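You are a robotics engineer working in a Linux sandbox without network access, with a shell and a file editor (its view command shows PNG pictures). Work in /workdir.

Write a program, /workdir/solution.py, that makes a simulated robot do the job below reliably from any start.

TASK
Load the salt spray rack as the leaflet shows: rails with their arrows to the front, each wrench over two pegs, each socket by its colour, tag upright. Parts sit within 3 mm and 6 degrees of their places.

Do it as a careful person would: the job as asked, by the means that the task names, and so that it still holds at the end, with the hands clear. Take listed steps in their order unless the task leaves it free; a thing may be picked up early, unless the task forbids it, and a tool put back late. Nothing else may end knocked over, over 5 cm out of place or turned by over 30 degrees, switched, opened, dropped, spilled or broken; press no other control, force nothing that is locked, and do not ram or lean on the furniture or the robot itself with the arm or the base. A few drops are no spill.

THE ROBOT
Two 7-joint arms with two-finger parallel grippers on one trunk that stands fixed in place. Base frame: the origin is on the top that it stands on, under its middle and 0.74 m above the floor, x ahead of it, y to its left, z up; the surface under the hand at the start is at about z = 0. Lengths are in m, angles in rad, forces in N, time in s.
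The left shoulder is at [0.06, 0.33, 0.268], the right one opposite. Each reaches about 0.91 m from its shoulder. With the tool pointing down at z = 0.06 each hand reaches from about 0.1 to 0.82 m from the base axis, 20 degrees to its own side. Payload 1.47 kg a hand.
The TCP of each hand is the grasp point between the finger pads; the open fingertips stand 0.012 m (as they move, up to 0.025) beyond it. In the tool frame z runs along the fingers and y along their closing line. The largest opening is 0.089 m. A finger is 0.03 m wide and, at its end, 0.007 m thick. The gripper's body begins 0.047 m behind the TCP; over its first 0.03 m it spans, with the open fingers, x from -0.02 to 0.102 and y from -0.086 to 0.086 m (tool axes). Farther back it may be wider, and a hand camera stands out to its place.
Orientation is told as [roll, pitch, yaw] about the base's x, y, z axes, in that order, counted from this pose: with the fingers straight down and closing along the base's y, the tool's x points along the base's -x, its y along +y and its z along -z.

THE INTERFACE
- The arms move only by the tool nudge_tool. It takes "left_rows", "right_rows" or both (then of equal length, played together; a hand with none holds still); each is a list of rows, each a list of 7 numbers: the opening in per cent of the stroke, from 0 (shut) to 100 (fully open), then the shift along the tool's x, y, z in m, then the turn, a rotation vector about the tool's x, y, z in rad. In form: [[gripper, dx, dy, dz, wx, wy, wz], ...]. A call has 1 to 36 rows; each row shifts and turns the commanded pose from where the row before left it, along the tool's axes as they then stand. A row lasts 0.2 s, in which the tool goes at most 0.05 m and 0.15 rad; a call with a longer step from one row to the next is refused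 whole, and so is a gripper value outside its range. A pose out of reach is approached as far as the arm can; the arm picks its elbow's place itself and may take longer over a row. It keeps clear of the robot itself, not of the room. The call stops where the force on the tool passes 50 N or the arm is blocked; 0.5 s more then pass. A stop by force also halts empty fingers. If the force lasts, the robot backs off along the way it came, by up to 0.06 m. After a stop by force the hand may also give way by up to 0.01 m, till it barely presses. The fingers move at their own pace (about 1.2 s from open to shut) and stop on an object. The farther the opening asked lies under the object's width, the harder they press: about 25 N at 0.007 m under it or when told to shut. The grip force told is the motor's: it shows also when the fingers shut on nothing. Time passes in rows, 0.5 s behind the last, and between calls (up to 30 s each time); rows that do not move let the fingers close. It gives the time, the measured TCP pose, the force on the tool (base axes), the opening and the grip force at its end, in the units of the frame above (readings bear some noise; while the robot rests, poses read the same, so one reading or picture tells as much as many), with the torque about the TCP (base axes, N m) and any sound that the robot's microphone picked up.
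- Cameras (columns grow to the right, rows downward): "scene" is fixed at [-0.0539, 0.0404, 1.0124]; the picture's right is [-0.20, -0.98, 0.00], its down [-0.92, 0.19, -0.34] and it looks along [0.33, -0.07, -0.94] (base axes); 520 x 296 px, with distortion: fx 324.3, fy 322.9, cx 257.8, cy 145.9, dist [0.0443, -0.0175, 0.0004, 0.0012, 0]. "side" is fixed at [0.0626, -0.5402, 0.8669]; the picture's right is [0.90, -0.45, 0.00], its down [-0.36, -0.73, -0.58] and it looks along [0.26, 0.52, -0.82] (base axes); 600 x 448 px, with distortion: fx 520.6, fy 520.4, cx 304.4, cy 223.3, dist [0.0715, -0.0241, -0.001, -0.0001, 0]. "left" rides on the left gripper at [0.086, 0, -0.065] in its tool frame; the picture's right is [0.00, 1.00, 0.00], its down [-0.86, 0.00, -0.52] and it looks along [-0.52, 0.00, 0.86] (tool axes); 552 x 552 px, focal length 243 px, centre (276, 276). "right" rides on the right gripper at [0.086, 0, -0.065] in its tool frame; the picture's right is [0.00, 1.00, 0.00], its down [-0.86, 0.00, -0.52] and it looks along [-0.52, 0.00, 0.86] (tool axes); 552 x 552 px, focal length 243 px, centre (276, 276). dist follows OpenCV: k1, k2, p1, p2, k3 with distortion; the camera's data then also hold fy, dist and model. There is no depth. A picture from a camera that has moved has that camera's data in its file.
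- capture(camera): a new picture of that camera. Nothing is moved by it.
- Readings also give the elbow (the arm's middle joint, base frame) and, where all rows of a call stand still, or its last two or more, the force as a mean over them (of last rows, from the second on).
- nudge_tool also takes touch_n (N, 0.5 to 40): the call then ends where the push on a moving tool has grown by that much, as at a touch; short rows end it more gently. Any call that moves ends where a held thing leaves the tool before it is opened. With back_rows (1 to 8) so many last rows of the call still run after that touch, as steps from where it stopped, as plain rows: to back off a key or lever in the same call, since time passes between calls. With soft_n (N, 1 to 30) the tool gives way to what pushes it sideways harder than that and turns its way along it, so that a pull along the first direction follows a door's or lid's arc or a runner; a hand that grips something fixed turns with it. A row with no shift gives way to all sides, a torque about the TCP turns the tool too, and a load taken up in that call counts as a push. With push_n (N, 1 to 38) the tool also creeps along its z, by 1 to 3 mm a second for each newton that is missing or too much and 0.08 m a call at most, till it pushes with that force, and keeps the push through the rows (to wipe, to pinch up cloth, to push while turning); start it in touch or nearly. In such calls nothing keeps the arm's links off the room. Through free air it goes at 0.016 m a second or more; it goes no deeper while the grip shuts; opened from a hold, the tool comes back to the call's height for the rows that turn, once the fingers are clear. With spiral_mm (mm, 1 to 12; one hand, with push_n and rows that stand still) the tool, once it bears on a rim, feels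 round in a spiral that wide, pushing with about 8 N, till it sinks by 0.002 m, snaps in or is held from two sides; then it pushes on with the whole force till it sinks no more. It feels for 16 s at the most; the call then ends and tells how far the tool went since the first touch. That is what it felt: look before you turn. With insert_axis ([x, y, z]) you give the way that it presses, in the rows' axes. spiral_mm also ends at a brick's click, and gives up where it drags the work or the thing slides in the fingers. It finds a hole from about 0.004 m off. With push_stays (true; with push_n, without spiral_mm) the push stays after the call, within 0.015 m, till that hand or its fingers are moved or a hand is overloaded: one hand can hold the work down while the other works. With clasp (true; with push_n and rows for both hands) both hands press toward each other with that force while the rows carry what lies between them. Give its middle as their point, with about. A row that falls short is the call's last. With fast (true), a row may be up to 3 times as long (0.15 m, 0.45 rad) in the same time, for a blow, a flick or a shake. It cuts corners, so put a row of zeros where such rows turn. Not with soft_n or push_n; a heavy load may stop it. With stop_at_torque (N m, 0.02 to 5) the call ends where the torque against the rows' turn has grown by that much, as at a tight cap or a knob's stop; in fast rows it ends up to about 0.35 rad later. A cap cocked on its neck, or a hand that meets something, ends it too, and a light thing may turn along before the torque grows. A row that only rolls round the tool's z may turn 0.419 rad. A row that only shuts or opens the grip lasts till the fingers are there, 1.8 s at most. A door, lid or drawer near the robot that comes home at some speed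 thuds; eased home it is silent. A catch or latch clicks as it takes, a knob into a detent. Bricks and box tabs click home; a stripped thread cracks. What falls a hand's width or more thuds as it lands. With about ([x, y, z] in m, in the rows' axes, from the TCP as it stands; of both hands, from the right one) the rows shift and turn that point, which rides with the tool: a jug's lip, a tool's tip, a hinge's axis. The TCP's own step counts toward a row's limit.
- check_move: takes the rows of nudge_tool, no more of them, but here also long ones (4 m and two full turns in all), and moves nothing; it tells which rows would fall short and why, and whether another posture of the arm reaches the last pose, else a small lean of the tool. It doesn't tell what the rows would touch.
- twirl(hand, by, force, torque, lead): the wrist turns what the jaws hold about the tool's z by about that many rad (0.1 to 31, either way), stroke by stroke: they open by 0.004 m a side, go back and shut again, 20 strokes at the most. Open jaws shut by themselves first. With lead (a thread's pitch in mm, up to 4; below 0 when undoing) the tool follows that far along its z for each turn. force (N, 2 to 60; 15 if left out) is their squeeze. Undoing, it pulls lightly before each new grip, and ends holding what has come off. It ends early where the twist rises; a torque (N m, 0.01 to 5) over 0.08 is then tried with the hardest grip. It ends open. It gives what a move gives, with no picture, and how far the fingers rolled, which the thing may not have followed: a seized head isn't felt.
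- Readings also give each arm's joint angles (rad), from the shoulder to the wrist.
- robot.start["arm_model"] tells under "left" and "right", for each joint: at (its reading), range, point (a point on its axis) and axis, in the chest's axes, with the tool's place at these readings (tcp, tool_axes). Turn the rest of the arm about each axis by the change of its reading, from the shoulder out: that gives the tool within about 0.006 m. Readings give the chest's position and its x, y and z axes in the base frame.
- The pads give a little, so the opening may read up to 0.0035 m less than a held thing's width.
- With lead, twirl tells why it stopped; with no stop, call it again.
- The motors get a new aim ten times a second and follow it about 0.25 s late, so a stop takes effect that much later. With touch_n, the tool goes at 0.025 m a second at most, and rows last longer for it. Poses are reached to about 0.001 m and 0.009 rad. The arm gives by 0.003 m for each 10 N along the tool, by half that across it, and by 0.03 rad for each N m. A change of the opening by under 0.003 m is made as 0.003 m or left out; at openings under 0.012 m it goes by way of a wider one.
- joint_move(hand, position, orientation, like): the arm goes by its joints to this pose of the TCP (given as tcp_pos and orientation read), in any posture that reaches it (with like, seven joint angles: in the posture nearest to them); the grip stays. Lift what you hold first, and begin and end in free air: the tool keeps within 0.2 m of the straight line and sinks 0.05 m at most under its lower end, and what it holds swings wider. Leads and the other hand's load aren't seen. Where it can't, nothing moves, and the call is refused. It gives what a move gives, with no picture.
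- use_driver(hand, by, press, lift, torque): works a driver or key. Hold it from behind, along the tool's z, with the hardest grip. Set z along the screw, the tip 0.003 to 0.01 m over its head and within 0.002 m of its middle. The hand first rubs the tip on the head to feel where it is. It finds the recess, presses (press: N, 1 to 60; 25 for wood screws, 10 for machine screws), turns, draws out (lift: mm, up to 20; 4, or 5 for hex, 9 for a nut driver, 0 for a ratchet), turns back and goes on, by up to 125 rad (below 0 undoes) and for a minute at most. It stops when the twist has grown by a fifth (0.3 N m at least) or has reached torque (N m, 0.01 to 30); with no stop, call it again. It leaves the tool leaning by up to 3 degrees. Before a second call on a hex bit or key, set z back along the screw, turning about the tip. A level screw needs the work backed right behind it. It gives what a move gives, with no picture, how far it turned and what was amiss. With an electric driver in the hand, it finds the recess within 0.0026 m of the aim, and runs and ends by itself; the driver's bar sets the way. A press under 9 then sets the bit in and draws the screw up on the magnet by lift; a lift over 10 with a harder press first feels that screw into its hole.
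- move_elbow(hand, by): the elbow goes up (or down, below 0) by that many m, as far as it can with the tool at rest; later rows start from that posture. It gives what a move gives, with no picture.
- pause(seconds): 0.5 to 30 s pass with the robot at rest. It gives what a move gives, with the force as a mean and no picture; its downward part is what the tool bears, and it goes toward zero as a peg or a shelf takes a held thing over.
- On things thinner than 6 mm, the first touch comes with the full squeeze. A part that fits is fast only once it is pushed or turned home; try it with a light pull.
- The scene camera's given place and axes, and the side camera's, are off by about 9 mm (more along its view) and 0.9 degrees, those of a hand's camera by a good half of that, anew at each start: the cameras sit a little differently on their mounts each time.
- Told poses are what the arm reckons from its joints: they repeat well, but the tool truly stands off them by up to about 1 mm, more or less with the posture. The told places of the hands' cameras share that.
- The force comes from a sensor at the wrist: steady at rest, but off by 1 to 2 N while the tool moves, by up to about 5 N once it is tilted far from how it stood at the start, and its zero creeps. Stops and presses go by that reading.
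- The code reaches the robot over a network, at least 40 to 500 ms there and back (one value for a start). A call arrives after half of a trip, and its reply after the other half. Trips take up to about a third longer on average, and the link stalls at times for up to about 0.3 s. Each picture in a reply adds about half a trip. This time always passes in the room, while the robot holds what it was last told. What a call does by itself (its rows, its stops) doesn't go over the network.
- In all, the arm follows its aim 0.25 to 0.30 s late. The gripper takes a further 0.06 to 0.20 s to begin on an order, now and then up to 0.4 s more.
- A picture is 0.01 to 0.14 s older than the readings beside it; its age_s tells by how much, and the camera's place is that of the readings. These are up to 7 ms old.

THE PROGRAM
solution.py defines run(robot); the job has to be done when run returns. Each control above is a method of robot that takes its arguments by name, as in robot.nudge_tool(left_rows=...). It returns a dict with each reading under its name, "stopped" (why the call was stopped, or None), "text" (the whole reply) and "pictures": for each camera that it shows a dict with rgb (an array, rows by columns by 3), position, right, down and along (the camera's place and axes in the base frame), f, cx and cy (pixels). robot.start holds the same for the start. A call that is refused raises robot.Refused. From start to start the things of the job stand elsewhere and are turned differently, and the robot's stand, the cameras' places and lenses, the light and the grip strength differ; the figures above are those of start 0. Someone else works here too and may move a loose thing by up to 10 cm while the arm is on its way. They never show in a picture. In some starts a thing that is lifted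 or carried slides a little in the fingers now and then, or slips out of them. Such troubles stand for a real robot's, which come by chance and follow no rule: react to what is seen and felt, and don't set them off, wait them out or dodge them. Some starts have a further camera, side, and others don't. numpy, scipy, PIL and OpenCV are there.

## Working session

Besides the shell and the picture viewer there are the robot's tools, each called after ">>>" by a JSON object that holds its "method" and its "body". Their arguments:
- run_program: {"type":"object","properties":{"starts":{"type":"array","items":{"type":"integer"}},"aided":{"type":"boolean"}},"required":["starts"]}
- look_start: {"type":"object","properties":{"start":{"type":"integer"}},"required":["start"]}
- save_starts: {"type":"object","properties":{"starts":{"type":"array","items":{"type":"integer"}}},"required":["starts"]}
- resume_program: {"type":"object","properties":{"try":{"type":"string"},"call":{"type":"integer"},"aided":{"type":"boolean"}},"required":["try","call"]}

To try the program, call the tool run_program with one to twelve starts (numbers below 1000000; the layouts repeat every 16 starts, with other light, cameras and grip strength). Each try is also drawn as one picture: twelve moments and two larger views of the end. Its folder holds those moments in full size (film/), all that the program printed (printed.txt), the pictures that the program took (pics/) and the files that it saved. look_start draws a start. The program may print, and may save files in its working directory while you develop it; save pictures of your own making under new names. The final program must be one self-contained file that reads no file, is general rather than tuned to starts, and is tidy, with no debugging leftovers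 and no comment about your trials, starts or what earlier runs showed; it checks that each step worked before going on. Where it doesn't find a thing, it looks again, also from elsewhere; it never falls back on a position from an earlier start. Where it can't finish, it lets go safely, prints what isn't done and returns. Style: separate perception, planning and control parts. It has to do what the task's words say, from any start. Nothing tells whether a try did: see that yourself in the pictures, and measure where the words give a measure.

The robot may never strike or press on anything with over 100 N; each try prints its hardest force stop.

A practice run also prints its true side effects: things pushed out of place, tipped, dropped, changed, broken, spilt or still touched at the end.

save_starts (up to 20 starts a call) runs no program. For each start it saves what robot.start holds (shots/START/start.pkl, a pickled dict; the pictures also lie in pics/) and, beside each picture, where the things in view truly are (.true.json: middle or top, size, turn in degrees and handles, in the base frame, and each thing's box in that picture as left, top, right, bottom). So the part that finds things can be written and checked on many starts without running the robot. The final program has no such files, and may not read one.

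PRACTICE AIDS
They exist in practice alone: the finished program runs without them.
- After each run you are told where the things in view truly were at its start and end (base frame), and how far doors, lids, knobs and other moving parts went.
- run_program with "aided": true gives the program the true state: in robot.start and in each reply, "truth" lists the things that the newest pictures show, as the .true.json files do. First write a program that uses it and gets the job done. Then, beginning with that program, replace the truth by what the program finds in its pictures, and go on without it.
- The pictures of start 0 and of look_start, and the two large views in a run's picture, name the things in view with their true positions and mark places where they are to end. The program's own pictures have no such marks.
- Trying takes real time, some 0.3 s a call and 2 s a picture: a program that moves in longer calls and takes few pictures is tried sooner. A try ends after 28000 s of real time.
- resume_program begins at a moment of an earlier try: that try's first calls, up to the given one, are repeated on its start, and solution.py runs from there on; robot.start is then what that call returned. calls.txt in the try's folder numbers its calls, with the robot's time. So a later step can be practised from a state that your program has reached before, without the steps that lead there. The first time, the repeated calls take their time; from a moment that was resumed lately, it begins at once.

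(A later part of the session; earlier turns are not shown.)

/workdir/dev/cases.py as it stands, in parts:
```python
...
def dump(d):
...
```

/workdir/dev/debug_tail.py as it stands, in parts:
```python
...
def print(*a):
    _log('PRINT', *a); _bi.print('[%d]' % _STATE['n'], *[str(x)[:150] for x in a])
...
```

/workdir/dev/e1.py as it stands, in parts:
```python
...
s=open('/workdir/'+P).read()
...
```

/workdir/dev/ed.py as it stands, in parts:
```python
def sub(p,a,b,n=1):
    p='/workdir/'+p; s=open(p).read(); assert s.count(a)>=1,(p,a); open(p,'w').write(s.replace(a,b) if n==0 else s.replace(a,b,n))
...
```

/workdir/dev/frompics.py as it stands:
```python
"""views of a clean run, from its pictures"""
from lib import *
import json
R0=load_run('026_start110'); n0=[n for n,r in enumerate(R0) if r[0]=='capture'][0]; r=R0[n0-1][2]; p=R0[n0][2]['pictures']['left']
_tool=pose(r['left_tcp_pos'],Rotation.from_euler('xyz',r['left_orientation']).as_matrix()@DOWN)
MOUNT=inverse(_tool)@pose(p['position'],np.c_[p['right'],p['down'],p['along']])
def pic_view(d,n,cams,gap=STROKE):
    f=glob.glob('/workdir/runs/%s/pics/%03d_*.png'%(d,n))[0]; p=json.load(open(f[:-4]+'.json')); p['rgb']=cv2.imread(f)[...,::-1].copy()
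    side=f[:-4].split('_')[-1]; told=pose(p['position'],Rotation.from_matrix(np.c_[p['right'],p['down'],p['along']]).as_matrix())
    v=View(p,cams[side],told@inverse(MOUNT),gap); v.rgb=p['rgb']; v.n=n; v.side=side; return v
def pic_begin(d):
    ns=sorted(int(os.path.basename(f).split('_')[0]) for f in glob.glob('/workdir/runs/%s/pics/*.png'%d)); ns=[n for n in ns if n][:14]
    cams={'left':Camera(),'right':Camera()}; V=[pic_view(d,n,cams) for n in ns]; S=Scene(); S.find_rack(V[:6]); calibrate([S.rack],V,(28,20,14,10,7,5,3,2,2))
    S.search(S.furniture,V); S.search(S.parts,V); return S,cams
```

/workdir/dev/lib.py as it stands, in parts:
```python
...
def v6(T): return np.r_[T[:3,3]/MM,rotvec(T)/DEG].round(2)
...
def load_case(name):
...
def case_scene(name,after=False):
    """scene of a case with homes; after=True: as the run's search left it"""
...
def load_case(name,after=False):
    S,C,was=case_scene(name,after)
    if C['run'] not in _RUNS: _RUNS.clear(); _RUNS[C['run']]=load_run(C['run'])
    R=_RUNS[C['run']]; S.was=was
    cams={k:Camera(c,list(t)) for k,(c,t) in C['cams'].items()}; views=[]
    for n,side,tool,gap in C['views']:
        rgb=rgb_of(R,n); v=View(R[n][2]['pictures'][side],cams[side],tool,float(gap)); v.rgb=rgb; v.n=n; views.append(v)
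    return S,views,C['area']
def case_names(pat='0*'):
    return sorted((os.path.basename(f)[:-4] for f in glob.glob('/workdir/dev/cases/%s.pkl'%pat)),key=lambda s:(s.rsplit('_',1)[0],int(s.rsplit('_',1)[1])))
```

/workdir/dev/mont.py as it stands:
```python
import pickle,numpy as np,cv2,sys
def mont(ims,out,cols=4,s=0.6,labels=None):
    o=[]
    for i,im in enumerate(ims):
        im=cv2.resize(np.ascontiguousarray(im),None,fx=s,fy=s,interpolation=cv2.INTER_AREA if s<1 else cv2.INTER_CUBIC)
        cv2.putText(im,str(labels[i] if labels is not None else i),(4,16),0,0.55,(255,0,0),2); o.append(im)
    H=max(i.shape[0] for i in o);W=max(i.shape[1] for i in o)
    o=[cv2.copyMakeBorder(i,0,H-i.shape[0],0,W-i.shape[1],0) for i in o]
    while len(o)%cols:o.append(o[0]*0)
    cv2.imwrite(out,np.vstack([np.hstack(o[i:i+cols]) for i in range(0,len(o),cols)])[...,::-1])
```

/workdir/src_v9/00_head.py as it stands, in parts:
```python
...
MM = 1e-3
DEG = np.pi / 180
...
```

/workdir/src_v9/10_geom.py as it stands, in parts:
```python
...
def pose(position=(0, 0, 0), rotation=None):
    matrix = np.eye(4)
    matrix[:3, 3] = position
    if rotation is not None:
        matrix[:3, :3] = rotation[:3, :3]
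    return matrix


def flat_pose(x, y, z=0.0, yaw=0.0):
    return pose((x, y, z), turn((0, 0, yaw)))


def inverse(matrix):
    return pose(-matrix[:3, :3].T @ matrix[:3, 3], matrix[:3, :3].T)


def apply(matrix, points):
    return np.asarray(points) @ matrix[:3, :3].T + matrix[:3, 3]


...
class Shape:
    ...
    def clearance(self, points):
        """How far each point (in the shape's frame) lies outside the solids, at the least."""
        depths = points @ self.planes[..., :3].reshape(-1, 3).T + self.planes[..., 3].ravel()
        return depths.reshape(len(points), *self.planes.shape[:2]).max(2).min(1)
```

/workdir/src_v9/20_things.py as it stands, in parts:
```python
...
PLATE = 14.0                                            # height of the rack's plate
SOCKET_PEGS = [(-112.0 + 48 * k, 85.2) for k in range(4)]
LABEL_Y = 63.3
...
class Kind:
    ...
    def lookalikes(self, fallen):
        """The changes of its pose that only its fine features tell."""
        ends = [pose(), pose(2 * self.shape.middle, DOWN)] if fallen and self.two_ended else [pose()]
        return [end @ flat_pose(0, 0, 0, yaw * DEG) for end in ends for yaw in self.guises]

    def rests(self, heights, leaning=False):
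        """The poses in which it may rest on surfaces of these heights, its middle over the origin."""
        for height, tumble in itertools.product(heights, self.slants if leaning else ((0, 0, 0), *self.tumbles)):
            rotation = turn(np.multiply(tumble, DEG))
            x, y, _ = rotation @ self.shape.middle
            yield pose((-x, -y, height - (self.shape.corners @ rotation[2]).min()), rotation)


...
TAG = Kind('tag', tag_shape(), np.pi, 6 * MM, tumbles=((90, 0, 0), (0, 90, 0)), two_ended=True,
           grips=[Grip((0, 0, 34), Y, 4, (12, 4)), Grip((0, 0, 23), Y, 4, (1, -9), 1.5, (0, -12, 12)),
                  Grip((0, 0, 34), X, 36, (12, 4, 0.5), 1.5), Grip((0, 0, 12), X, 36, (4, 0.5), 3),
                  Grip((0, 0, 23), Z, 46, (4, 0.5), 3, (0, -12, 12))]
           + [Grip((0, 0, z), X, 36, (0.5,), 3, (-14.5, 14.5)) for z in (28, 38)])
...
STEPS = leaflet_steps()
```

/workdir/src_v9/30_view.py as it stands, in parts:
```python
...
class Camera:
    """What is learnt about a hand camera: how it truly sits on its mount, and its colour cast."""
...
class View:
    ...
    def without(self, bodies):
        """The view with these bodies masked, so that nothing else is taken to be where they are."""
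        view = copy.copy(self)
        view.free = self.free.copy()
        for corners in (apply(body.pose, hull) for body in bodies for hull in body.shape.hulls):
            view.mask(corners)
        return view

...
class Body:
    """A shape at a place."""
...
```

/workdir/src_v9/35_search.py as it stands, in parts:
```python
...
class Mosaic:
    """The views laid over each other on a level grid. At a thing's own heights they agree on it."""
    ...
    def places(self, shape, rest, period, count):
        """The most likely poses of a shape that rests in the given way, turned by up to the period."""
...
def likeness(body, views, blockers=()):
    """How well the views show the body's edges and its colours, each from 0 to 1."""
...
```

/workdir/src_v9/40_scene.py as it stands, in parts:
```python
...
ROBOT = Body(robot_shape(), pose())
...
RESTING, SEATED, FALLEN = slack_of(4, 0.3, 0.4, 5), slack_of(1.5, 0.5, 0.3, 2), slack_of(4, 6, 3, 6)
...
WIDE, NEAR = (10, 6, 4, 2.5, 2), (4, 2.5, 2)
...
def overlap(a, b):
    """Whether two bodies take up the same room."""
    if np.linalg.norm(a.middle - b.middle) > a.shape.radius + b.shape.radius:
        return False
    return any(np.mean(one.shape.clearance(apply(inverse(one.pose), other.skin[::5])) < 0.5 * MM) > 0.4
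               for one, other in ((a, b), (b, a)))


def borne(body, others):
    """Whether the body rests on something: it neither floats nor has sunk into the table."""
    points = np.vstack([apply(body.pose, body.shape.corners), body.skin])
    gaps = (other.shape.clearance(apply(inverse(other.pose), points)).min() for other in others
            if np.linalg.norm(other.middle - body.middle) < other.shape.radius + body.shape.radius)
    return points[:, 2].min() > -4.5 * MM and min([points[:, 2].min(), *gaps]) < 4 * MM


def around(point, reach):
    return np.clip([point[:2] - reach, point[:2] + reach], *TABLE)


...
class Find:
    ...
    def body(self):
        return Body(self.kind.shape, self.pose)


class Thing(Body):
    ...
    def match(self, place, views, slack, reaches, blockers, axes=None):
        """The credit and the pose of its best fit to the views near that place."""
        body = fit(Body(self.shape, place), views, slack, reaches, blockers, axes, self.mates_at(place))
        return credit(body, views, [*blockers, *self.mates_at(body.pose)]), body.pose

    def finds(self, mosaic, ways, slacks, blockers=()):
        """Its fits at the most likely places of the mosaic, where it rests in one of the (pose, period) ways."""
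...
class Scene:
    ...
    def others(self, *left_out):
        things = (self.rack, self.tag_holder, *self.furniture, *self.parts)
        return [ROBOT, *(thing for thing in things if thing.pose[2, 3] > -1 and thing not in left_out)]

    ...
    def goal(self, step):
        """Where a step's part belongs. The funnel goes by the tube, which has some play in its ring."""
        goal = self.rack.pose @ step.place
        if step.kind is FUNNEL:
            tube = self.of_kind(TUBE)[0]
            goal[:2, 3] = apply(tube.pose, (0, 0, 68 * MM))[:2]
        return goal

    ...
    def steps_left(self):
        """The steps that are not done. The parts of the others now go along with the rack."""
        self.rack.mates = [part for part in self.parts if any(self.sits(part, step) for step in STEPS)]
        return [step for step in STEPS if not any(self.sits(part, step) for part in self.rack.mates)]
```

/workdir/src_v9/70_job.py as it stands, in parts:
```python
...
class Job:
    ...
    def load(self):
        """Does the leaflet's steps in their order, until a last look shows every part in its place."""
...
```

View /workdir/v/a.png

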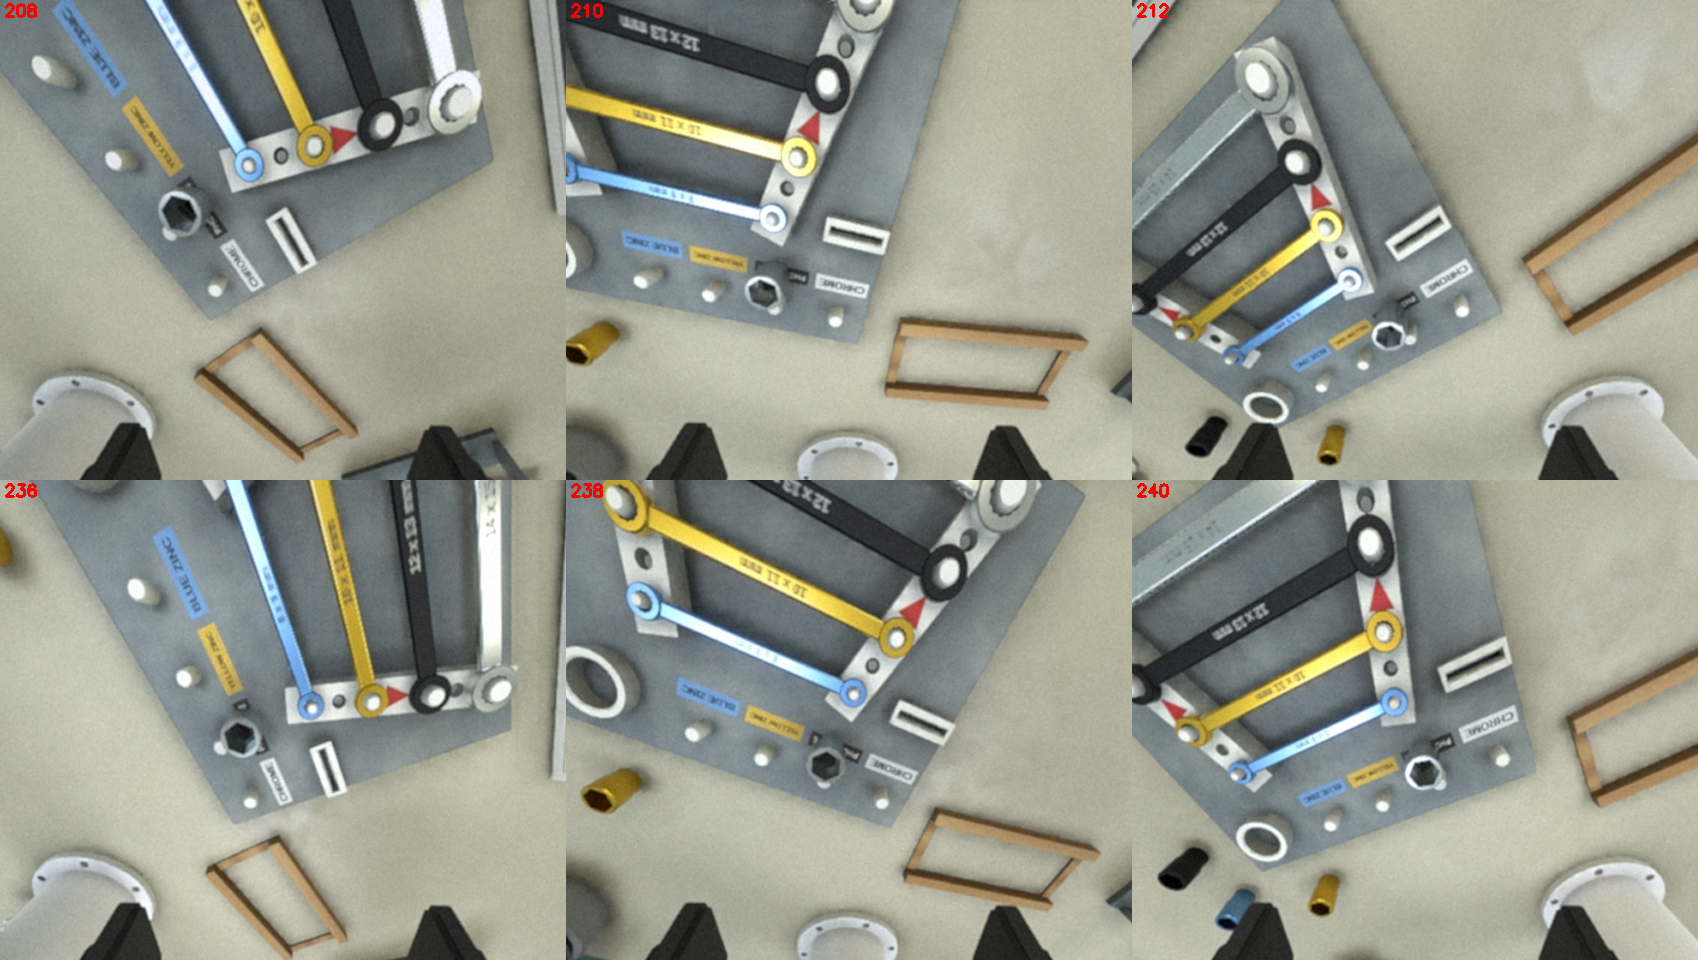

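```bash
cd /workdir/dev; cat > r173.py <<'E'
from frompics import *
d='041_start173'
S,cams=pic_begin(d)
for part,step in zip(S.parts[:6],STEPS): part.pose=S.goal(step)
S.steps_left()
T=[S.rack,S.tag_holder,*S.furniture,*S.parts]
pickle.dump(([(t.pose,t.lost) for t in T],{k:(c.correction,list(c.tints)) for k,c in cams.items()}),open('cases/S_173.pk','wb'))
E
OMP_NUM_THREADS=1 python3 r173.py; cat > s173.py <<'E'
from frompics import *
d='041_start173'
def scene173():
    st,c=pickle.load(open('cases/S_173.pk','rb')); cams={k:Camera(a,list(b)) for k,(a,b) in c.items()}
    S=Scene(); T=[S.rack,S.tag_holder,*S.furniture,*S.parts]
    for t,(p,l) in zip(T,st): t.pose=t.home=p; t.lost=l
    S.steps_left(); S.parts[6].lost=True; return S,cams
SETS=((208,210,212),(236,238,240),(264,266,268),(292,294,296),(319,321,323),(345,348,350))
if __name__=='__main__':
  S,cams=scene173(); w=S.parts[6]
  for ns in SETS:
    V=[pic_view(d,n,cams) for n in ns]; known=S.others(w)
    out=[]
    for yaw in (0,15,30,45):
        sc,P=w.match(flat_pose(.299,-.212,PLATE*MM,(yaw-73)*DEG),V,RESTING,NEAR,known); out.append((round(sc,2),np.round(likeness(Body(w.shape,P),V,known),2)))
    print(ns,out,v6(P),'borne',borne(Body(w.shape,P),known),[getattr(getattr(o,'kind',None),'name','') for o in known if overlap(Body(w.shape,P),o)])
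    M=Mosaic([v.without(known) for v in V],around(np.array([.28,-.26,0]),0.22),2.5*MM)
    rest=[r for r in w.kind.rests([PLATE*MM])][0]
    print('   ',[(round(float(s),2),(p[:2,3]/MM).round().tolist()) for s,p in M.places(w.shape,rest,0,6)])
E
OMP_NUM_THREADS=1 python3 s173.py; sed -n '/^def rack_shape/,/^def rail_shape/p' ../src/20_things.py; grep -n "hulls" ../src/*.py
```

```text
(208, 210, 212) [(np.float64(0.61), array([0.61, 0.74])), (np.float64(0.6), array([0.6 , 0.74])), (np.float64(0.6), array([0.6 , 0.73])), (np.float64(0.6), array([0.6 , 0.75]))] [ 300.42 -211.06   14.15    0.2    -0.15  -14.16] borne True []
    [(0.46, [328.0, -322.0]), (0.46, [330.0, -352.0]), (0.46, [335.0, -370.0]), (0.45, [380.0, -270.0]), (0.45, [363.0, -385.0]), (0.45, [128.0, -80.0])]
(236, 238, 240) [(np.float64(0.57), array([0.57, 0.77])), (np.float64(0.57), array([0.57, 0.78])), (np.float64(0.57), array([0.57, 0.78])), (np.float64(0.57), array([0.57, 0.77]))] [ 300.52 -211.19   14.05   -0.13   -0.23  -14.19] borne True []
    [(0.68, [235.0, -92.0]), (0.49, [378.0, -265.0]), (0.47, [322.0, -322.0]), (0.46, [320.0, -305.0]), (0.45, [330.0, -345.0]), (0.45, [395.0, -265.0])]
(264, 266, 268) [(np.float64(0.57), array([0.57, 0.77])), (np.float64(0.57), array([0.57, 0.77])), (np.float64(0.45), array([0.45, 0.78])), (np.float64(0.57), array([0.57, 0.78]))] [ 300.58 -210.92   14.4     0.11   -0.16  -14.25] borne True []
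    [(0.65, [238.0, -97.0]), (0.49, [378.0, -267.0]), (0.47, [322.0, -312.0]), (0.46, [325.0, -328.0]), (0.46, [328.0, -350.0]), (0.45, [332.0, -372.0])]
(292, 294, 296) [(np.float64(0.56), array([0.56, 0.77])), (np.float64(0.56), array([0.56, 0.77])), (np.float64(0.44), array([0.44, 0.76])), (np.float64(0.56), array([0.56, 0.77]))] [ 300.71 -210.92   14.18   -0.     -0.26  -14.76] borne True []
    [(0.65, [238.0, -97.0]), (0.48, [322.0, -310.0]), (0.46, [430.0, -267.0]), (0.46, [338.0, -397.0]), (0.46, [328.0, -347.0]), (0.45, [332.0, -362.0])]
(319, 321, 323) [(np.float64(0.67), array([0.67, 0.72])), (np.float64(0.67), array([0.67, 0.72])), (np.float64(0.59), array([0.59, 0.72])), (np.float64(0.67), array([0.67, 0.71]))] [ 299.91 -210.95   13.8    -0.04    0.09  -14.17] borne True []
    [(0.47, [328.0, -328.0]), (0.47, [248.0, -117.0]), (0.46, [332.0, -365.0]), (0.46, [285.0, -430.0]), (0.45, [428.0, -262.0]), (0.45, [380.0, -277.0])]
(345, 348, 350) [(np.float64(0.62), array([0.62, 0.82])), (np.float64(0.62), array([0.62, 0.79])), (np.float64(0.57), array([0.57, 0.8 ])), (np.float64(0.62), array([0.62, 0.81]))] [ 300.2  -211.03   13.62   -0.07    0.09  -14.26] borne True []
    [(0.63, [235.0, -92.0]), (0.46, [325.0, -325.0]), (0.46, [378.0, -262.0]), (0.46, [320.0, -305.0]), (0.45, [335.0, -382.0]), (0.44, [330.0, -360.0])]
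def rack_shape():
    shape = Shape('slate', spacing=3.5, grain=7)
    shape.box(0, 0, 0, 13.6, 275.3, 231.6)
    plate = shape.hulls.pop()           # only its sides are closed to a search, for things may lie on it
    shape.hulls += [plate[[k, (k + 1) % 4, k + 4, (k + 1) % 4 + 4]] for k in range(4)]
    shape.colour, shape.spacing, shape.grain = 'white', 2.0, 3.0
    for (x, y), colour in zip(SOCKET_PEGS, ('white', 'black', 'gold', 'blue')):
        peg(shape, x, y, PLATE, 34, 5.5)
        shape.scrape(x, LABEL_Y, PLATE, 44, 14)
        label = shape.rectangle(x, LABEL_Y, 14.3, 42, 12)
        shape.patch(label, colour, 4)
        shape.hulls.append(label * MM)
    for side, (x, y) in itertools.product((-1, 1), ((65.2, -0.45), (85.2, -70.65))):
        peg(shape, side * x, y, PLATE, 30, 4.0)
    shape.lathe(*RING, [(PLATE, 21), (30, 21)], bore=16.7)
    shape.circle(*RING, 30, 16.7)
    shape.box(*SLOT, PLATE, 26, 44, 16)
    shape.rectangle(*SLOT, 26, 38.1, 7.3)
    shape.scrape(*SLOT, 26, 39, 8)
    return shape


def rail_shape():
../src/10_geom.py:91:        self.corners, self.hulls = np.zeros((0, 3)), []
../src/10_geom.py:164:        self.hulls.append(corners)
../src/20_things.py:27:    plate = shape.hulls.pop()           # only its sides are closed to a search, for things may lie on it
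../src/20_things.py:28:    shape.hulls += [plate[[k, (k + 1) % 4, k + 4, (k + 1) % 4 + 4]] for k in range(4)]
../src/20_things.py:35:        shape.hulls.append(label * MM)
../src/20_things.py:154:    shape.hulls.append(np.array([*itertools.product((-148, 130), (-400, -30), (0, 22))]) * MM)     # no part gets there
../src/30_view.py:106:        for corners in (apply(body.pose, hull) for body in bodies for hull in body.shape.hulls):
```

```bash
cd /workdir/dev; cat ed.py; cat w2.py; python3 - <<'E'
from lib import *
import collections
c=collections.Counter()
for n in case_names():
    C=pickle.load(open('cases/%s.pkl'%n,'rb'))
    if 'after' not in C: continue
    S,C,was=case_scene(n); c[tuple(t.kind.name for t in was if t is not S.tag_holder)]+=1
print(c.most_common(20)); print([(k.name,round(k.shape.radius,3)) for k in {s.kind for s in STEPS}], LABEL_Y, SOCKET_PEGS)
E
```

```text
def sub(p,a,b,n=1):
    p='/workdir/'+p; s=open(p).read(); assert s.count(a)>=1,(p,a); open(p,'w').write(s.replace(a,b) if n==0 else s.replace(a,b,n))
def span(p,a,b,new):
    p='/workdir/'+p; s=open(p).read(); i=s.index(a); j=s.index(b,i+1) if b else len(s); open(p,'w').write(s[:i]+new+s[j:])
from lib import *
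for name in sys.argv[1:]:
    S,views,area=load_case(name); lost=[t for t in (S.rack,*S.parts) if t.lost]; t=time.time()
    S.search(lost,views,area,True)
    print(name,len(views),[(p.kind.name,'LOST' if p.lost else '%s %s %.2f'%((p.middle/MM).round().astype(int),p.pose[2,:3].round(2)+0,credit(p,views,S.others(p)))) for p in lost],'%.0f s'%(time.time()-t),flush=True)
[(('tag',), 90), (('silver socket',), 51), (('silver wrench',), 42), (('tube',), 38), (('black socket',), 22), (('rail',), 21), (('funnel',), 18), (('blue socket',), 11), (('gold wrench',), 7), (('black wrench',), 7), (('gold socket',), 7), (('blue wrench',), 6), (('gold wrench', 'black wrench', 'silver wrench'), 4), (('blue wrench', 'gold wrench', 'black wrench', 'silver wrench'), 3), (('silver socket', 'blue socket'), 2), (('silver socket', 'tube'), 2), (('gold wrench', 'silver wrench', 'tag'), 1), (('rack', 'funnel'), 1)]
[('gold socket', np.float64(0.023)), ('black wrench', np.float64(0.091)), ('black socket', np.float64(0.023)), ('silver socket', np.float64(0.023)), ('blue wrench', np.float64(0.068)), ('rail', np.float64(0.073)), ('blue socket', np.float64(0.023)), ('tube', np.float64(0.04)), ('tag', np.float64(0.029)), ('funnel', np.float64(0.036)), ('gold wrench', np.float64(0.08)), ('silver wrench', np.float64(0.103))] 63.3 [(-112.0, 85.2), (-64.0, 85.2), (-16.0, 85.2), (32.0, 85.2)]
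```

```bash
cd /workdir/dev; cat > b173.py <<'E'
from s173 import *
def bare_finds(S,w,V):
    known=S.others(w,*w.mates); known=[b for b in known if b is ROBOT or b is S.tag_holder or not b.lost]; kind=w.kind
    M=Mosaic([v.without([b for b in known if b is not S.rack]) for v in V],around(apply(S.rack.pose,(-0.04,0.063,0)),0.11),2.5*MM)
    ways=[(rest,kind.period if rest[2,2]**2>0.99 else 2*np.pi) for rest in kind.rests([PLATE*MM])]
    F=[f for f in w.finds(M,ways,[RESTING,FALLEN],known) if borne(f.body,known) and not any(overlap(f.body,o) for o in known)]
    F.sort(key=lambda f:-f.credit); out=[]
    for f in F:
        if all(np.linalg.norm(f.body.middle-o.body.middle)>0.012 for o in out): out.append(f)
    return ' '.join('%.2f%s%s z%.1f'%(f.credit,'F' if f.slack is FALLEN else 'R',(apply(inverse(S.rack.pose),f.body.middle)/MM).round().astype(int).tolist(),f.pose[2,2]) for f in out[:3])
if sys.argv[1]=='173':
    S,cams=scene173()
    for ns in SETS:
        V=[pic_view(d,n,cams) for n in ns]; t=time.time(); print(ns,bare_finds(S,S.parts[6],V),'%.0fs'%(time.time()-t),flush=True)
else:
    k=0
    for n in case_names():
        C=pickle.load(open('cases/%s.pkl'%n,'rb'))
        if 'after' not in C: continue
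        S,C,was=case_scene(n); was=[t for t in was if t is not S.tag_holder]
        if len(was)!=1 or 'socket' not in was[0].kind.name: continue
        k+=1
        if k%2!=int(sys.argv[1]): continue
        i=([S.rack,S.tag_holder]+S.furniture+S.parts).index(was[0]); P,l,_=C['after'][i]
        try: S,V,area=load_case(n)
        except Exception as e: continue
        w=[t for t in S.was if t is not S.tag_holder][0]; t=time.time()
        print(n,w.kind.name[:4],len(V),'was','LOST' if l else (apply(inverse(S.rack.pose)@P,w.shape.middle)/MM).round().astype(int).tolist(),'|',bare_finds(S,w,V),'%.0fs'%(time.time()-t),flush=True)
E
export OMP_NUM_THREADS=1; python3 b173.py 173; (timeout 200 python3 b173.py 0 > o1.txt &  timeout 200 python3 b173.py 1 > o2.txt; wait); cat o1.txt o2.txt | awk '{split($0,a,"|"); c=substr(a[2],2,4)+0; n++; if (c>0.33) print} END {print n}' | cut -c1-170
```

```text
(208, 210, 212) 0.64F[-59, 65, 33] z1.0 0.27R[-112, 20, 26] z0.0 0.25F[-114, 50, 27] z-0.0 2s
(236, 238, 240) 0.57R[-59, 65, 33] z1.0 0.41F[-122, 88, 21] z-0.3 0.31R[-110, 24, 27] z0.0 3s
(264, 266, 268) 0.57R[-59, 65, 33] z1.0 0.27F[-110, 25, 24] z0.2 0.26F[-19, 55, 19] z0.1 2s
(292, 294, 296) 0.60F[-59, 65, 33] z1.0 0.33F[-112, 24, 28] z0.1 0.27F[-128, 49, 22] z-0.2 3s
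(319, 321, 323) 0.67F[-59, 66, 33] z1.0 0.34F[-116, 16, 28] z-0.1 0.27R[-119, 50, 27] z-0.0 3s
(345, 348, 350) 0.62F[-59, 66, 32] z1.0 0.32R[-110, 24, 27] z0.0 0.28R[-109, 52, 27] z-0.0 3s
016_start40_281 silv 3 was [69, 166, 44] | 0.47F[-96, 100, 26] z-0.0 0.36F[-61, 109, 34] z1.0 0.34F[11, 62, 31] z-0.1 2s
016_start40_305 silv 8 was [205, 187, 15] | 0.39F[-126, 88, 25] z0.1 0.37R[-117, 20, 27] z0.0 0.33R[-121, 53, 27] z0.0 4s
016_start40_325 silv 3 was [-34, 190, 41] | 0.40F[-112, 24, 22] z0.1 0.36R[-121, 100, 27] z0.0 0.31F[-110, 74, 23] z-0.1 2s
016_start40_400 blue 3 was [-32, 66, 25] | 0.52F[-32, 66, 25] z-0.0 0.21R[-34, 50, 27] z0.0 0.19F[22, 50, 23] z0.1 2s
016_start40_414 blue 3 was [-32, 66, 26] | 0.53F[-32, 66, 26] z-0.1 0.28R[-36, 49, 27] z-0.0 0.18R[-44, 73, 34] z-1.0 2s
016_start41_220 silv 2 was [-93, -180, 20] | 0.37F[-120, 5, 28] z0.1 0.29R[-43, 78, 27] z-0.0 0.28R[-96, 72, 27] z-0.0 2s
016_start42_311 blac 3 was [-268, -83, 11] | 0.41F[21, -28, 23] z0.4 0.29F[-83, 79, 28] z0.1 0.22F[-140, 73, 32] z-1.0 1s
018_start54_103 silv 3 was [-207, -188, 11] | 0.49F[-109, 8, 30] z-0.0 0.33F[-121, -1, 31] z-1.0 0.31F[-111, 39, 29] z-0.2 1s
018_start54_170 silv 3 was [-115, 85, 31] | 0.57R[-115, 85, 32] z-1.0 0.43F[-112, 22, 19] z0.1 0.42F[48, 98, 25] z-0.1 2s
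018_start55_106 silv 3 was [64, -288, 12] | 0.37F[7, 91, 22] z0.1 0.37F[29, 47, 24] z-0.1 0.35F[-60, 50, 21] z0.1 1s
018_start58_125 silv 3 was [-187, -90, 9] | 0.40F[-110, 18, 22] z-0.2 0.32R[46, 89, 27] z-0.0 0.28R[-115, 45, 27] z-0.0 2s
018_start58_209 silv 3 was [-209, -82, 13] | 0.42F[-124, 89, 22] z-0.1 0.39F[-115, 21, 22] z-0.1 0.39R[-118, 70, 26] z0.0 2s
019_start60_58 silv 3 was [-209, -143, 20] | 0.36F[-111, 17, 23] z-0.2 0.33F[-50, 85, 30] z-0.0 0.33F[-109, 49, 23] z-0.1 2s
019_start61_57 silv 3 was [289, 165, 13] | 0.39F[11, 103, 25] z0.2 0.28R[-34, 82, 27] z-0.0 0.27F[-98, 26, 26] z-0.2 1s
019_start61_75 silv 3 was [252, 172, 12] | 0.41F[55, 103, 23] z0.2 0.26F[57, 80, 23] z0.0 0.16F[-55, 128, 25] z0.1 1s
019_start61_93 silv 3 was [219, 192, 10] | 0.49F[24, 100, 22] z-0.2 0.49F[43, 100, 25] z-0.4 0.29R[33, 108, 27] z0.0 1s
019_start61_111 silv 3 was [184, 200, 12] | 0.37F[8, 107, 32] z-0.2 0.33F[-35, 81, 26] z0.1 0.27F[-94, 26, 25] z-0.0 1s
019_start61_129 silv 3 was [221, 189, 12] | 0.34F[-46, 77, 21] z0.0 0.30R[-95, 30, 26] z-0.0 0.29F[-84, 83, 26] z-0.1 1s
019_start70_59 silv 3 was [-234, -178, 12] | 0.41F[-121, 4, 28] z-0.0 0.36F[67, 49, 33] z1.0 0.32F[-130, 28, 32] z1.0 1s
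019_start70_79 silv 3 was [-246, -182, 12] | 0.36F[-118, 16, 24] z0.1 0.26F[-129, 40, 30] z-0.1 0.21F[-126, 9, 36] z-1.0 1s
019_start74_58 silv 3 was [-141, -187, 19] | 0.40F[47, 87, 27] z-0.0 0.31F[-107, 14, 24] z-0.1 0.24F[34, 50, 22] z-0.0 2s
019_start74_76 silv 3 was [-91, -249, 18] | 0.37F[9, 79, 26] z0.0 0.36F[-105, 15, 24] z-0.1 0.28F[36, 44, 21] z0.0 1s
019_start75_60 silv 3 was [-245, -208, 19] | 0.54F[-116, 46, 29] z0.1 0.36R[-117, 13, 26] z0.0 0.35F[-125, 73, 29] z-0.1 1s
020_start84_212 gold 3 was [49, -264, 19] | 0.34F[-7, 34, 27] z-0.0 0.11F[-4, 59, 31] z-1.0 0.09F[-21, 63, 30] z0.1 1s
021_start85_187 silv 3 was [-11, 175, 20] | 0.42F[-112, 23, 22] z-0.3 0.29F[-126, -5, 23] z0.1 0.23R[-110, 77, 26] z-0.0 2s
021_start85_215 silv 3 was [-112, 86, 33] | 0.70R[-112, 86, 33] z1.0 0.29R[-109, 26, 27] z0.0 0.26F[-128, -8, 20] z-0.2 2s
021_start88_181 silv 5 was [-124, 67, 34] | 0.73F[-124, 67, 34] z1.0 0.39F[-113, 22, 20] z-0.1 0.28F[45, 90, 25] z-0.2 3s
022_start95_274 gold 3 was [-15, 86, 33] | 0.70R[-15, 86, 33] z1.0 0.17F[-5, 96, 25] z0.2 0.14R[-33, 73, 33] z1.0 1s
024_start104_228 blac 3 was [-153, 12, 20] | 0.48F[-152, 13, 23] z-1.0 0.29R[-149, 18, 34] z-1.0 0.27F[-38, 14, 30] z0.2 1s
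024_start104_258 blac 3 was [-64, 84, 33] | 0.68F[-64, 84, 33] z1.0 0.25F[-69, 83, 22] z0.1 0.19F[-93, 75, 25] z0.0 1s
024_start107_200 silv 5 was [-173, -242, 19] | 0.44F[-118, 11, 32] z-0.1 0.44F[-114, 35, 40] z0.0 0.42R[-113, 44, 27] z0.0 2s
016_start36_473 gold 3 was [-2, 108, 25] | 0.63F[-2, 108, 25] z0.0 0.15R[-16, 73, 27] z-0.0 0.11R[-25, 51, 27] z-0.0 1s
016_start40_273 silv 8 was [203, 186, 28] | 0.37F[-120, 70, 21] z-0.0 0.36R[-127, 88, 27] z-0.0 0.36R[-117, 20, 27] z-0.0 5s
016_start40_288 silv 3 was LOST | 0.35F[-109, 24, 21] z-0.1 0.29F[-102, 77, 22] z-0.0 0.26R[-116, 103, 27] z0.0 2s
016_start40_313 silv 3 was [-6, 155, 26] | 0.58F[-99, 100, 25] z-0.1 0.35F[-55, 112, 38] z1.0 0.32F[1, 79, 22] z0.0 2s
016_start40_393 blue 3 was [-32, 66, 26] | 0.57F[-32, 66, 25] z-0.0 0.25F[28, 72, 25] z0.1 0.15F[-42, 76, 30] z-1.0 2s
016_start40_407 blue 3 was [-32, 66, 26] | 0.52R[-32, 66, 27] z0.0 0.28F[-35, 49, 34] z-0.0 0.20F[-42, 72, 36] z-1.0 3s
016_start40_421 blue 3 was [-32, 66, 26] | 0.58F[-32, 66, 26] z-0.0 0.19F[-42, 74, 28] z1.0 0.17R[-28, 57, 34] z-1.0 2s
016_start45_666 silv 3 was [-111, 85, 33] | 0.72R[-111, 85, 33] z1.0 0.31R[-97, 88, 26] z-0.0 0.24F[-62, 53, 22] z-0.0 2s
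018_start54_139 silv 3 was [-249, -46, 11] | 0.63F[-116, 31, 29] z0.0 0.42F[-118, 12, 25] z0.1 0.29R[-123, 40, 33] z-1.0 1s
018_start54_193 silv 3 was [-190, 120, 12] | 0.36F[-112, 22, 20] z0.0 0.33F[-119, 104, 18] z0.0 0.26F[-119, 71, 19] z0.2 2s
018_start58_161 silv 3 was [-209, -82, 13] | 0.39F[-39, 95, 29] z0.0 0.37F[-114, 20, 19] z-0.1 0.36F[-9, 95, 28] z-0.0 2s
018_start58_234 silv 3 was [-209, -83, 12] | 0.42F[-115, 21, 22] z-0.1 0.41F[-26, 96, 22] z0.0 0.37F[-119, 70, 22] z0.1 2s
019_start60_62 silv 5 was [-209, -144, 19] | 0.37R[66, 27, 33] z1.0 0.35F[-88, 94, 19] z-0.0 0.29F[-50, 85, 30] z-0.0 2s
019_start60_111 blac 5 was [-189, -38, 19] |  1s
019_start61_61 silv 5 was [289, 165, 12] | 0.36F[13, 105, 27] z0.2 0.28R[-34, 82, 27] z-0.0 0.27F[-98, 26, 26] z-0.2 1s
019_start61_133 silv 5 was [221, 189, 12] | 0.34F[-46, 77, 21] z0.0 0.30R[-95, 30, 26] z-0.0 0.29F[-84, 83, 26] z-0.1 2s
019_start70_64 silv 5 was [-235, -177, 11] | 0.36F[67, 49, 33] z1.0 0.29R[-118, 8, 26] z0.0 0.28F[-131, 45, 35] z-1.0 2s
019_start70_152 blac 5 was [-64, -179, 19] |  1s
019_start74_62 silv 5 was [-141, -187, 19] | 0.40F[47, 87, 27] z-0.0 0.34F[-111, 18, 21] z-0.2 0.24F[34, 50, 22] z-0.0 2s
019_start74_80 silv 5 was [-90, -249, 19] | 0.37R[9, 78, 27] z0.0 0.36F[-105, 15, 24] z-0.1 0.31R[49, 75, 26] z0.0 2s
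021_start85_191 silv 5 was [-11, 175, 20] | 0.40F[-112, 23, 22] z-0.2 0.29F[-126, -5, 23] z0.1 0.21F[-105, 92, 30] z1.0 3s
021_start88_177 silv 3 was [-124, 67, 34] | 0.77F[-125, 67, 34] z1.0 0.37F[-113, 23, 24] z-0.1 0.30F[47, 89, 24] z-0.2 2s
021_start88_205 silv 3 was [-113, 86, 33] | 0.66R[-112, 86, 33] z1.0 0.33R[59, 78, 33] z1.0 0.32F[-108, 23, 22] z-0.1 2s
023_start101_265 blue 3 was [32, 86, 33] | 0.64R[32, 86, 33] z1.0 0.25F[24, 77, 30] z0.0 0.20F[47, 91, 32] z1.0 1s
024_start107_196 silv 3 was [-173, -242, 19] | 0.44F[-118, 11, 32] z-0.1 0.44F[-114, 35, 40] z0.0 0.42R[-113, 44, 27] z0.0 1s
024_start107_225 silv 3 was [-112, 86, 33] | 0.66F[-112, 86, 33] z1.0 0.36F[-110, 22, 19] z0.0 0.27F[-19, 49, 24] z0.0 2s
91
```

```bash
cd /workdir/dev; python3 - <<'E'
from ed import *
sub('dev/b173.py',"    ways=[(rest,kind.period if rest[2,2]**2>0.99 else 2*np.pi) for rest in kind.rests([PLATE*MM])]",
"    ways=[(rest@ch,kind.period if rest[2,2]**2>0.99 else 2*np.pi) for rest in kind.rests([PLATE*MM]) for ch in kind.lookalikes(False)[::2]]")
sub('dev/b173.py',"and not any(overlap(f.body,o) for o in known)]","and depth(f.body,known)<4.5]")
sub('dev/b173.py',"def bare_finds","""def depth(b,known):
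    return -min(one.shape.clearance(apply(inverse(one.pose),two.skin)).min() for o in known if np.linalg.norm(o.middle-b.middle)<o.shape.radius+b.shape.radius for one,two in ((o,b),(b,o)))/MM
def bare_finds""")
sub('dev/b173.py',"z%.1f'%(","z%.1f d%.1f'%("); sub('dev/b173.py',"f.pose[2,2]) for f in out[:3]","f.pose[2,2],depth(f.body,known)) for f in out[:2]")
sub('dev/b173.py',"f.pose[2,2],depth(f.body,known)) for f in out[:2])","f.pose[2,2],depth(f.body,known)) for f in out[:2])") 
sub('dev/b173.py',"'socket' not in was[0].kind.name","not ('socket' in was[0].kind.name or (was[0].kind is TAG and hash(len(n)+int(n.split('_')[-1]))%2))")
E
sed -n '/def clearance/,/def hides/p' ../src/10_geom.py
export OMP_NUM_THREADS=1; (python3 b173.py 173; timeout 280 python3 b173.py 0 > o1.txt) &  timeout 300 python3 b173.py 1 > o2.txt; wait; cat o1.txt o2.txt | awk '{split($0,a,"|"); c=substr(a[2],2,4)+0; n++; if (c>0.40) print} END {print n}' | cut -c1-150
```

```text
    def clearance(self, points):
        """How far each point (in the shape's frame) lies outside the solids, at the least."""
        depths = points @ self.planes[..., :3].reshape(-1, 3).T + self.planes[..., 3].ravel()
        return depths.reshape(len(points), *self.planes.shape[:2]).max(2).min(1)
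(208, 210, 212) 0.64F[-59, 65, 33] z1.0 d0.3 0.25R[-114, 51, 27] z0.0 d-0.9 4s
(236, 238, 240) 0.57R[-59, 65, 33] z1.0 d0.3 0.28F[-106, 52, 27] z0.2 d0.4 4s
(264, 266, 268) 0.57F[-59, 65, 34] z1.0 d-0.4 0.23F[-111, 51, 23] z0.0 d3.5 3s
(292, 294, 296) 0.60F[-59, 65, 33] z1.0 d0.3 0.26F[-110, 51, 23] z0.1 d2.9 3s
(319, 321, 323) 0.67F[-59, 66, 33] z1.0 d0.8 0.27R[-119, 50, 27] z-0.0 d-0.1 3s
(345, 348, 350) 0.62F[-59, 66, 32] z1.0 d1.5 0.28R[-109, 52, 27] z-0.0 d-0.2 3s
016_start36_524 blue 3 was [-52, -190, 20] |  1s
016_start40_400 blue 3 was [-32, 66, 25] | 0.52F[-32, 66, 25] z-0.0 d1.6 0.21R[-34, 50, 27] z0.0 d-0.4 3s
016_start40_414 blue 3 was [-32, 66, 26] | 0.53F[-32, 66, 26] z-0.1 d1.8 0.28R[-36, 49, 27] z-0.0 d-0.1 3s
016_start45_492 tag 3 was [359, -70, 30] | 0.41R[-14, 76, 16] z0.0 d4.1 0.26R[-15, 62, 37] z1.0 d0.2 1s
018_start54_170 silv 3 was [-115, 85, 31] | 0.42F[48, 98, 25] z-0.1 d3.1 0.29R[-119, 71, 26] z-0.0 d3.1 4s
018_start58_324 tag 3 was [-169, 166, 1] |  1s
019_start60_111 blac 5 was [-189, -38, 19] |  1s
019_start60_162 tag 5 was [-346, 5, 5] | 0.48F[-21, 75, 15] z0.0 d3.3 0.22R[-20, 60, 32] z0.0 d0.4 1s
019_start60_224 tag 5 was [-398, 3, 5] |  1s
019_start61_75 silv 3 was [252, 172, 12] | 0.41F[55, 103, 23] z0.2 d4.2 0.26F[57, 80, 23] z0.0 d2.8 3s
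019_start61_159 blac 3 was [206, 79, 19] |  1s
019_start70_59 silv 3 was [-234, -178, 12] | 0.41F[-121, 4, 28] z-0.0 d3.4 0.36F[67, 49, 33] z1.0 d0.3 3s
019_start70_148 blac 3 was [-63, -179, 19] |  1s
019_start74_172 tag 3 was [-341, 156, 28] |  1s
019_start74_212 tag 3 was [-383, 313, 17] |  1s
019_start74_230 tag 3 was [-406, 348, 17] |  1s
019_start75_60 silv 3 was [-245, -208, 19] | 0.54F[-116, 46, 29] z0.1 d-2.3 0.35F[-125, 73, 29] z-0.1 d2.4 3s
019_start75_109 blac 3 was [-192, -66, 18] |  1s
020_start83_294 tag 3 was [-110, 21, 37] | 0.43F[-19, 74, 15] z0.1 d4.2 0.36F[-12, 58, 38] z1.0 d-0.5 2s
020_start83_368 tag 8 was [-113, 19, 38] | 0.56R[-18, 66, 37] z1.0 d0.0 0.36F[-15, 77, 15] z0.1 d4.1 3s
021_start85_306 tag 5 was [245, 196, 18] |  1s
021_start85_356 tag 5 was [261, 203, 18] |  1s
021_start88_177 silv 3 was [-124, 67, 34] | 0.77F[-124, 67, 34] z1.0 d-1.0 0.28F[-117, 106, 22] z-0.0 d4.0 5s
022_start92_314 tag 5 was [-331, 79, 28] | 0.50F[-16, 76, 14] z-0.0 d2.2 0.35F[-60, 61, 31] z0.2 d3.4 1s
022_start92_356 tag 5 was [-331, 76, 28] |  1s
024_start104_228 blac 3 was [-153, 12, 20] | 0.68F[-153, 12, 20] z1.0 d-3.6 0.32R[-150, 17, 33] z1.0 d-2.1 3s
024_start107_200 silv 5 was [-173, -242, 19] | 0.47R[-116, 43, 27] z0.0 d-0.4 0.44F[-114, 35, 40] z0.0 d-2.7 3s
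016_start36_473 gold 3 was [-2, 108, 25] | 0.63F[-2, 108, 25] z0.0 d1.2 0.16R[-8, 101, 33] z-1.0 d0.6 3s
016_start40_313 silv 3 was [-6, 155, 26] | 0.59F[-100, 101, 24] z-0.2 d3.9 0.35F[-55, 112, 38] z1.0 d-4.7 3s
016_start40_393 blue 3 was [-32, 66, 26] | 0.57F[-32, 66, 25] z-0.0 d1.9 0.17R[-25, 61, 34] z-1.0 d-0.4 3s
016_start40_407 blue 3 was [-32, 66, 26] | 0.53F[-32, 66, 26] z0.0 d0.6 0.28F[-35, 49, 34] z-0.0 d-3.6 3s
016_start40_421 blue 3 was [-32, 66, 26] | 0.58F[-32, 66, 26] z-0.0 d1.6 0.17R[-28, 57, 34] z-1.0 d-0.7 3s
019_start60_107 blac 3 was [-189, -38, 19] |  1s
019_start60_220 tag 3 was [-398, 3, 5] |  1s
019_start61_163 blac 5 was [205, 79, 19] |  1s
019_start70_152 blac 5 was [-64, -179, 19] |  1s
019_start74_176 tag 5 was [-341, 157, 28] |  1s
019_start74_216 tag 5 was [-383, 313, 17] |  1s
019_start74_234 tag 5 was [-406, 348, 17] |  1s
019_start75_113 blac 5 was [-192, -66, 19] |  2s
021_start85_418 tag 3 was [-113, 20, 37] | 0.41F[-18, 57, 40] z1.0 d-1.9 0.26F[-113, 46, 36] z1.0 d1.0 2s
021_start88_181 silv 5 was [-124, 67, 34] | 0.73F[-124, 67, 34] z1.0 d-0.8 0.28F[45, 90, 25] z-0.2 d4.0 8s
022_start92_352 tag 3 was [-331, 76, 28] |  1s
024_start107_196 silv 3 was [-173, -242, 19] | 0.47R[-116, 43, 27] z0.0 d-0.4 0.44F[-114, 35, 40] z0.0 d-2.7 4s
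141
```

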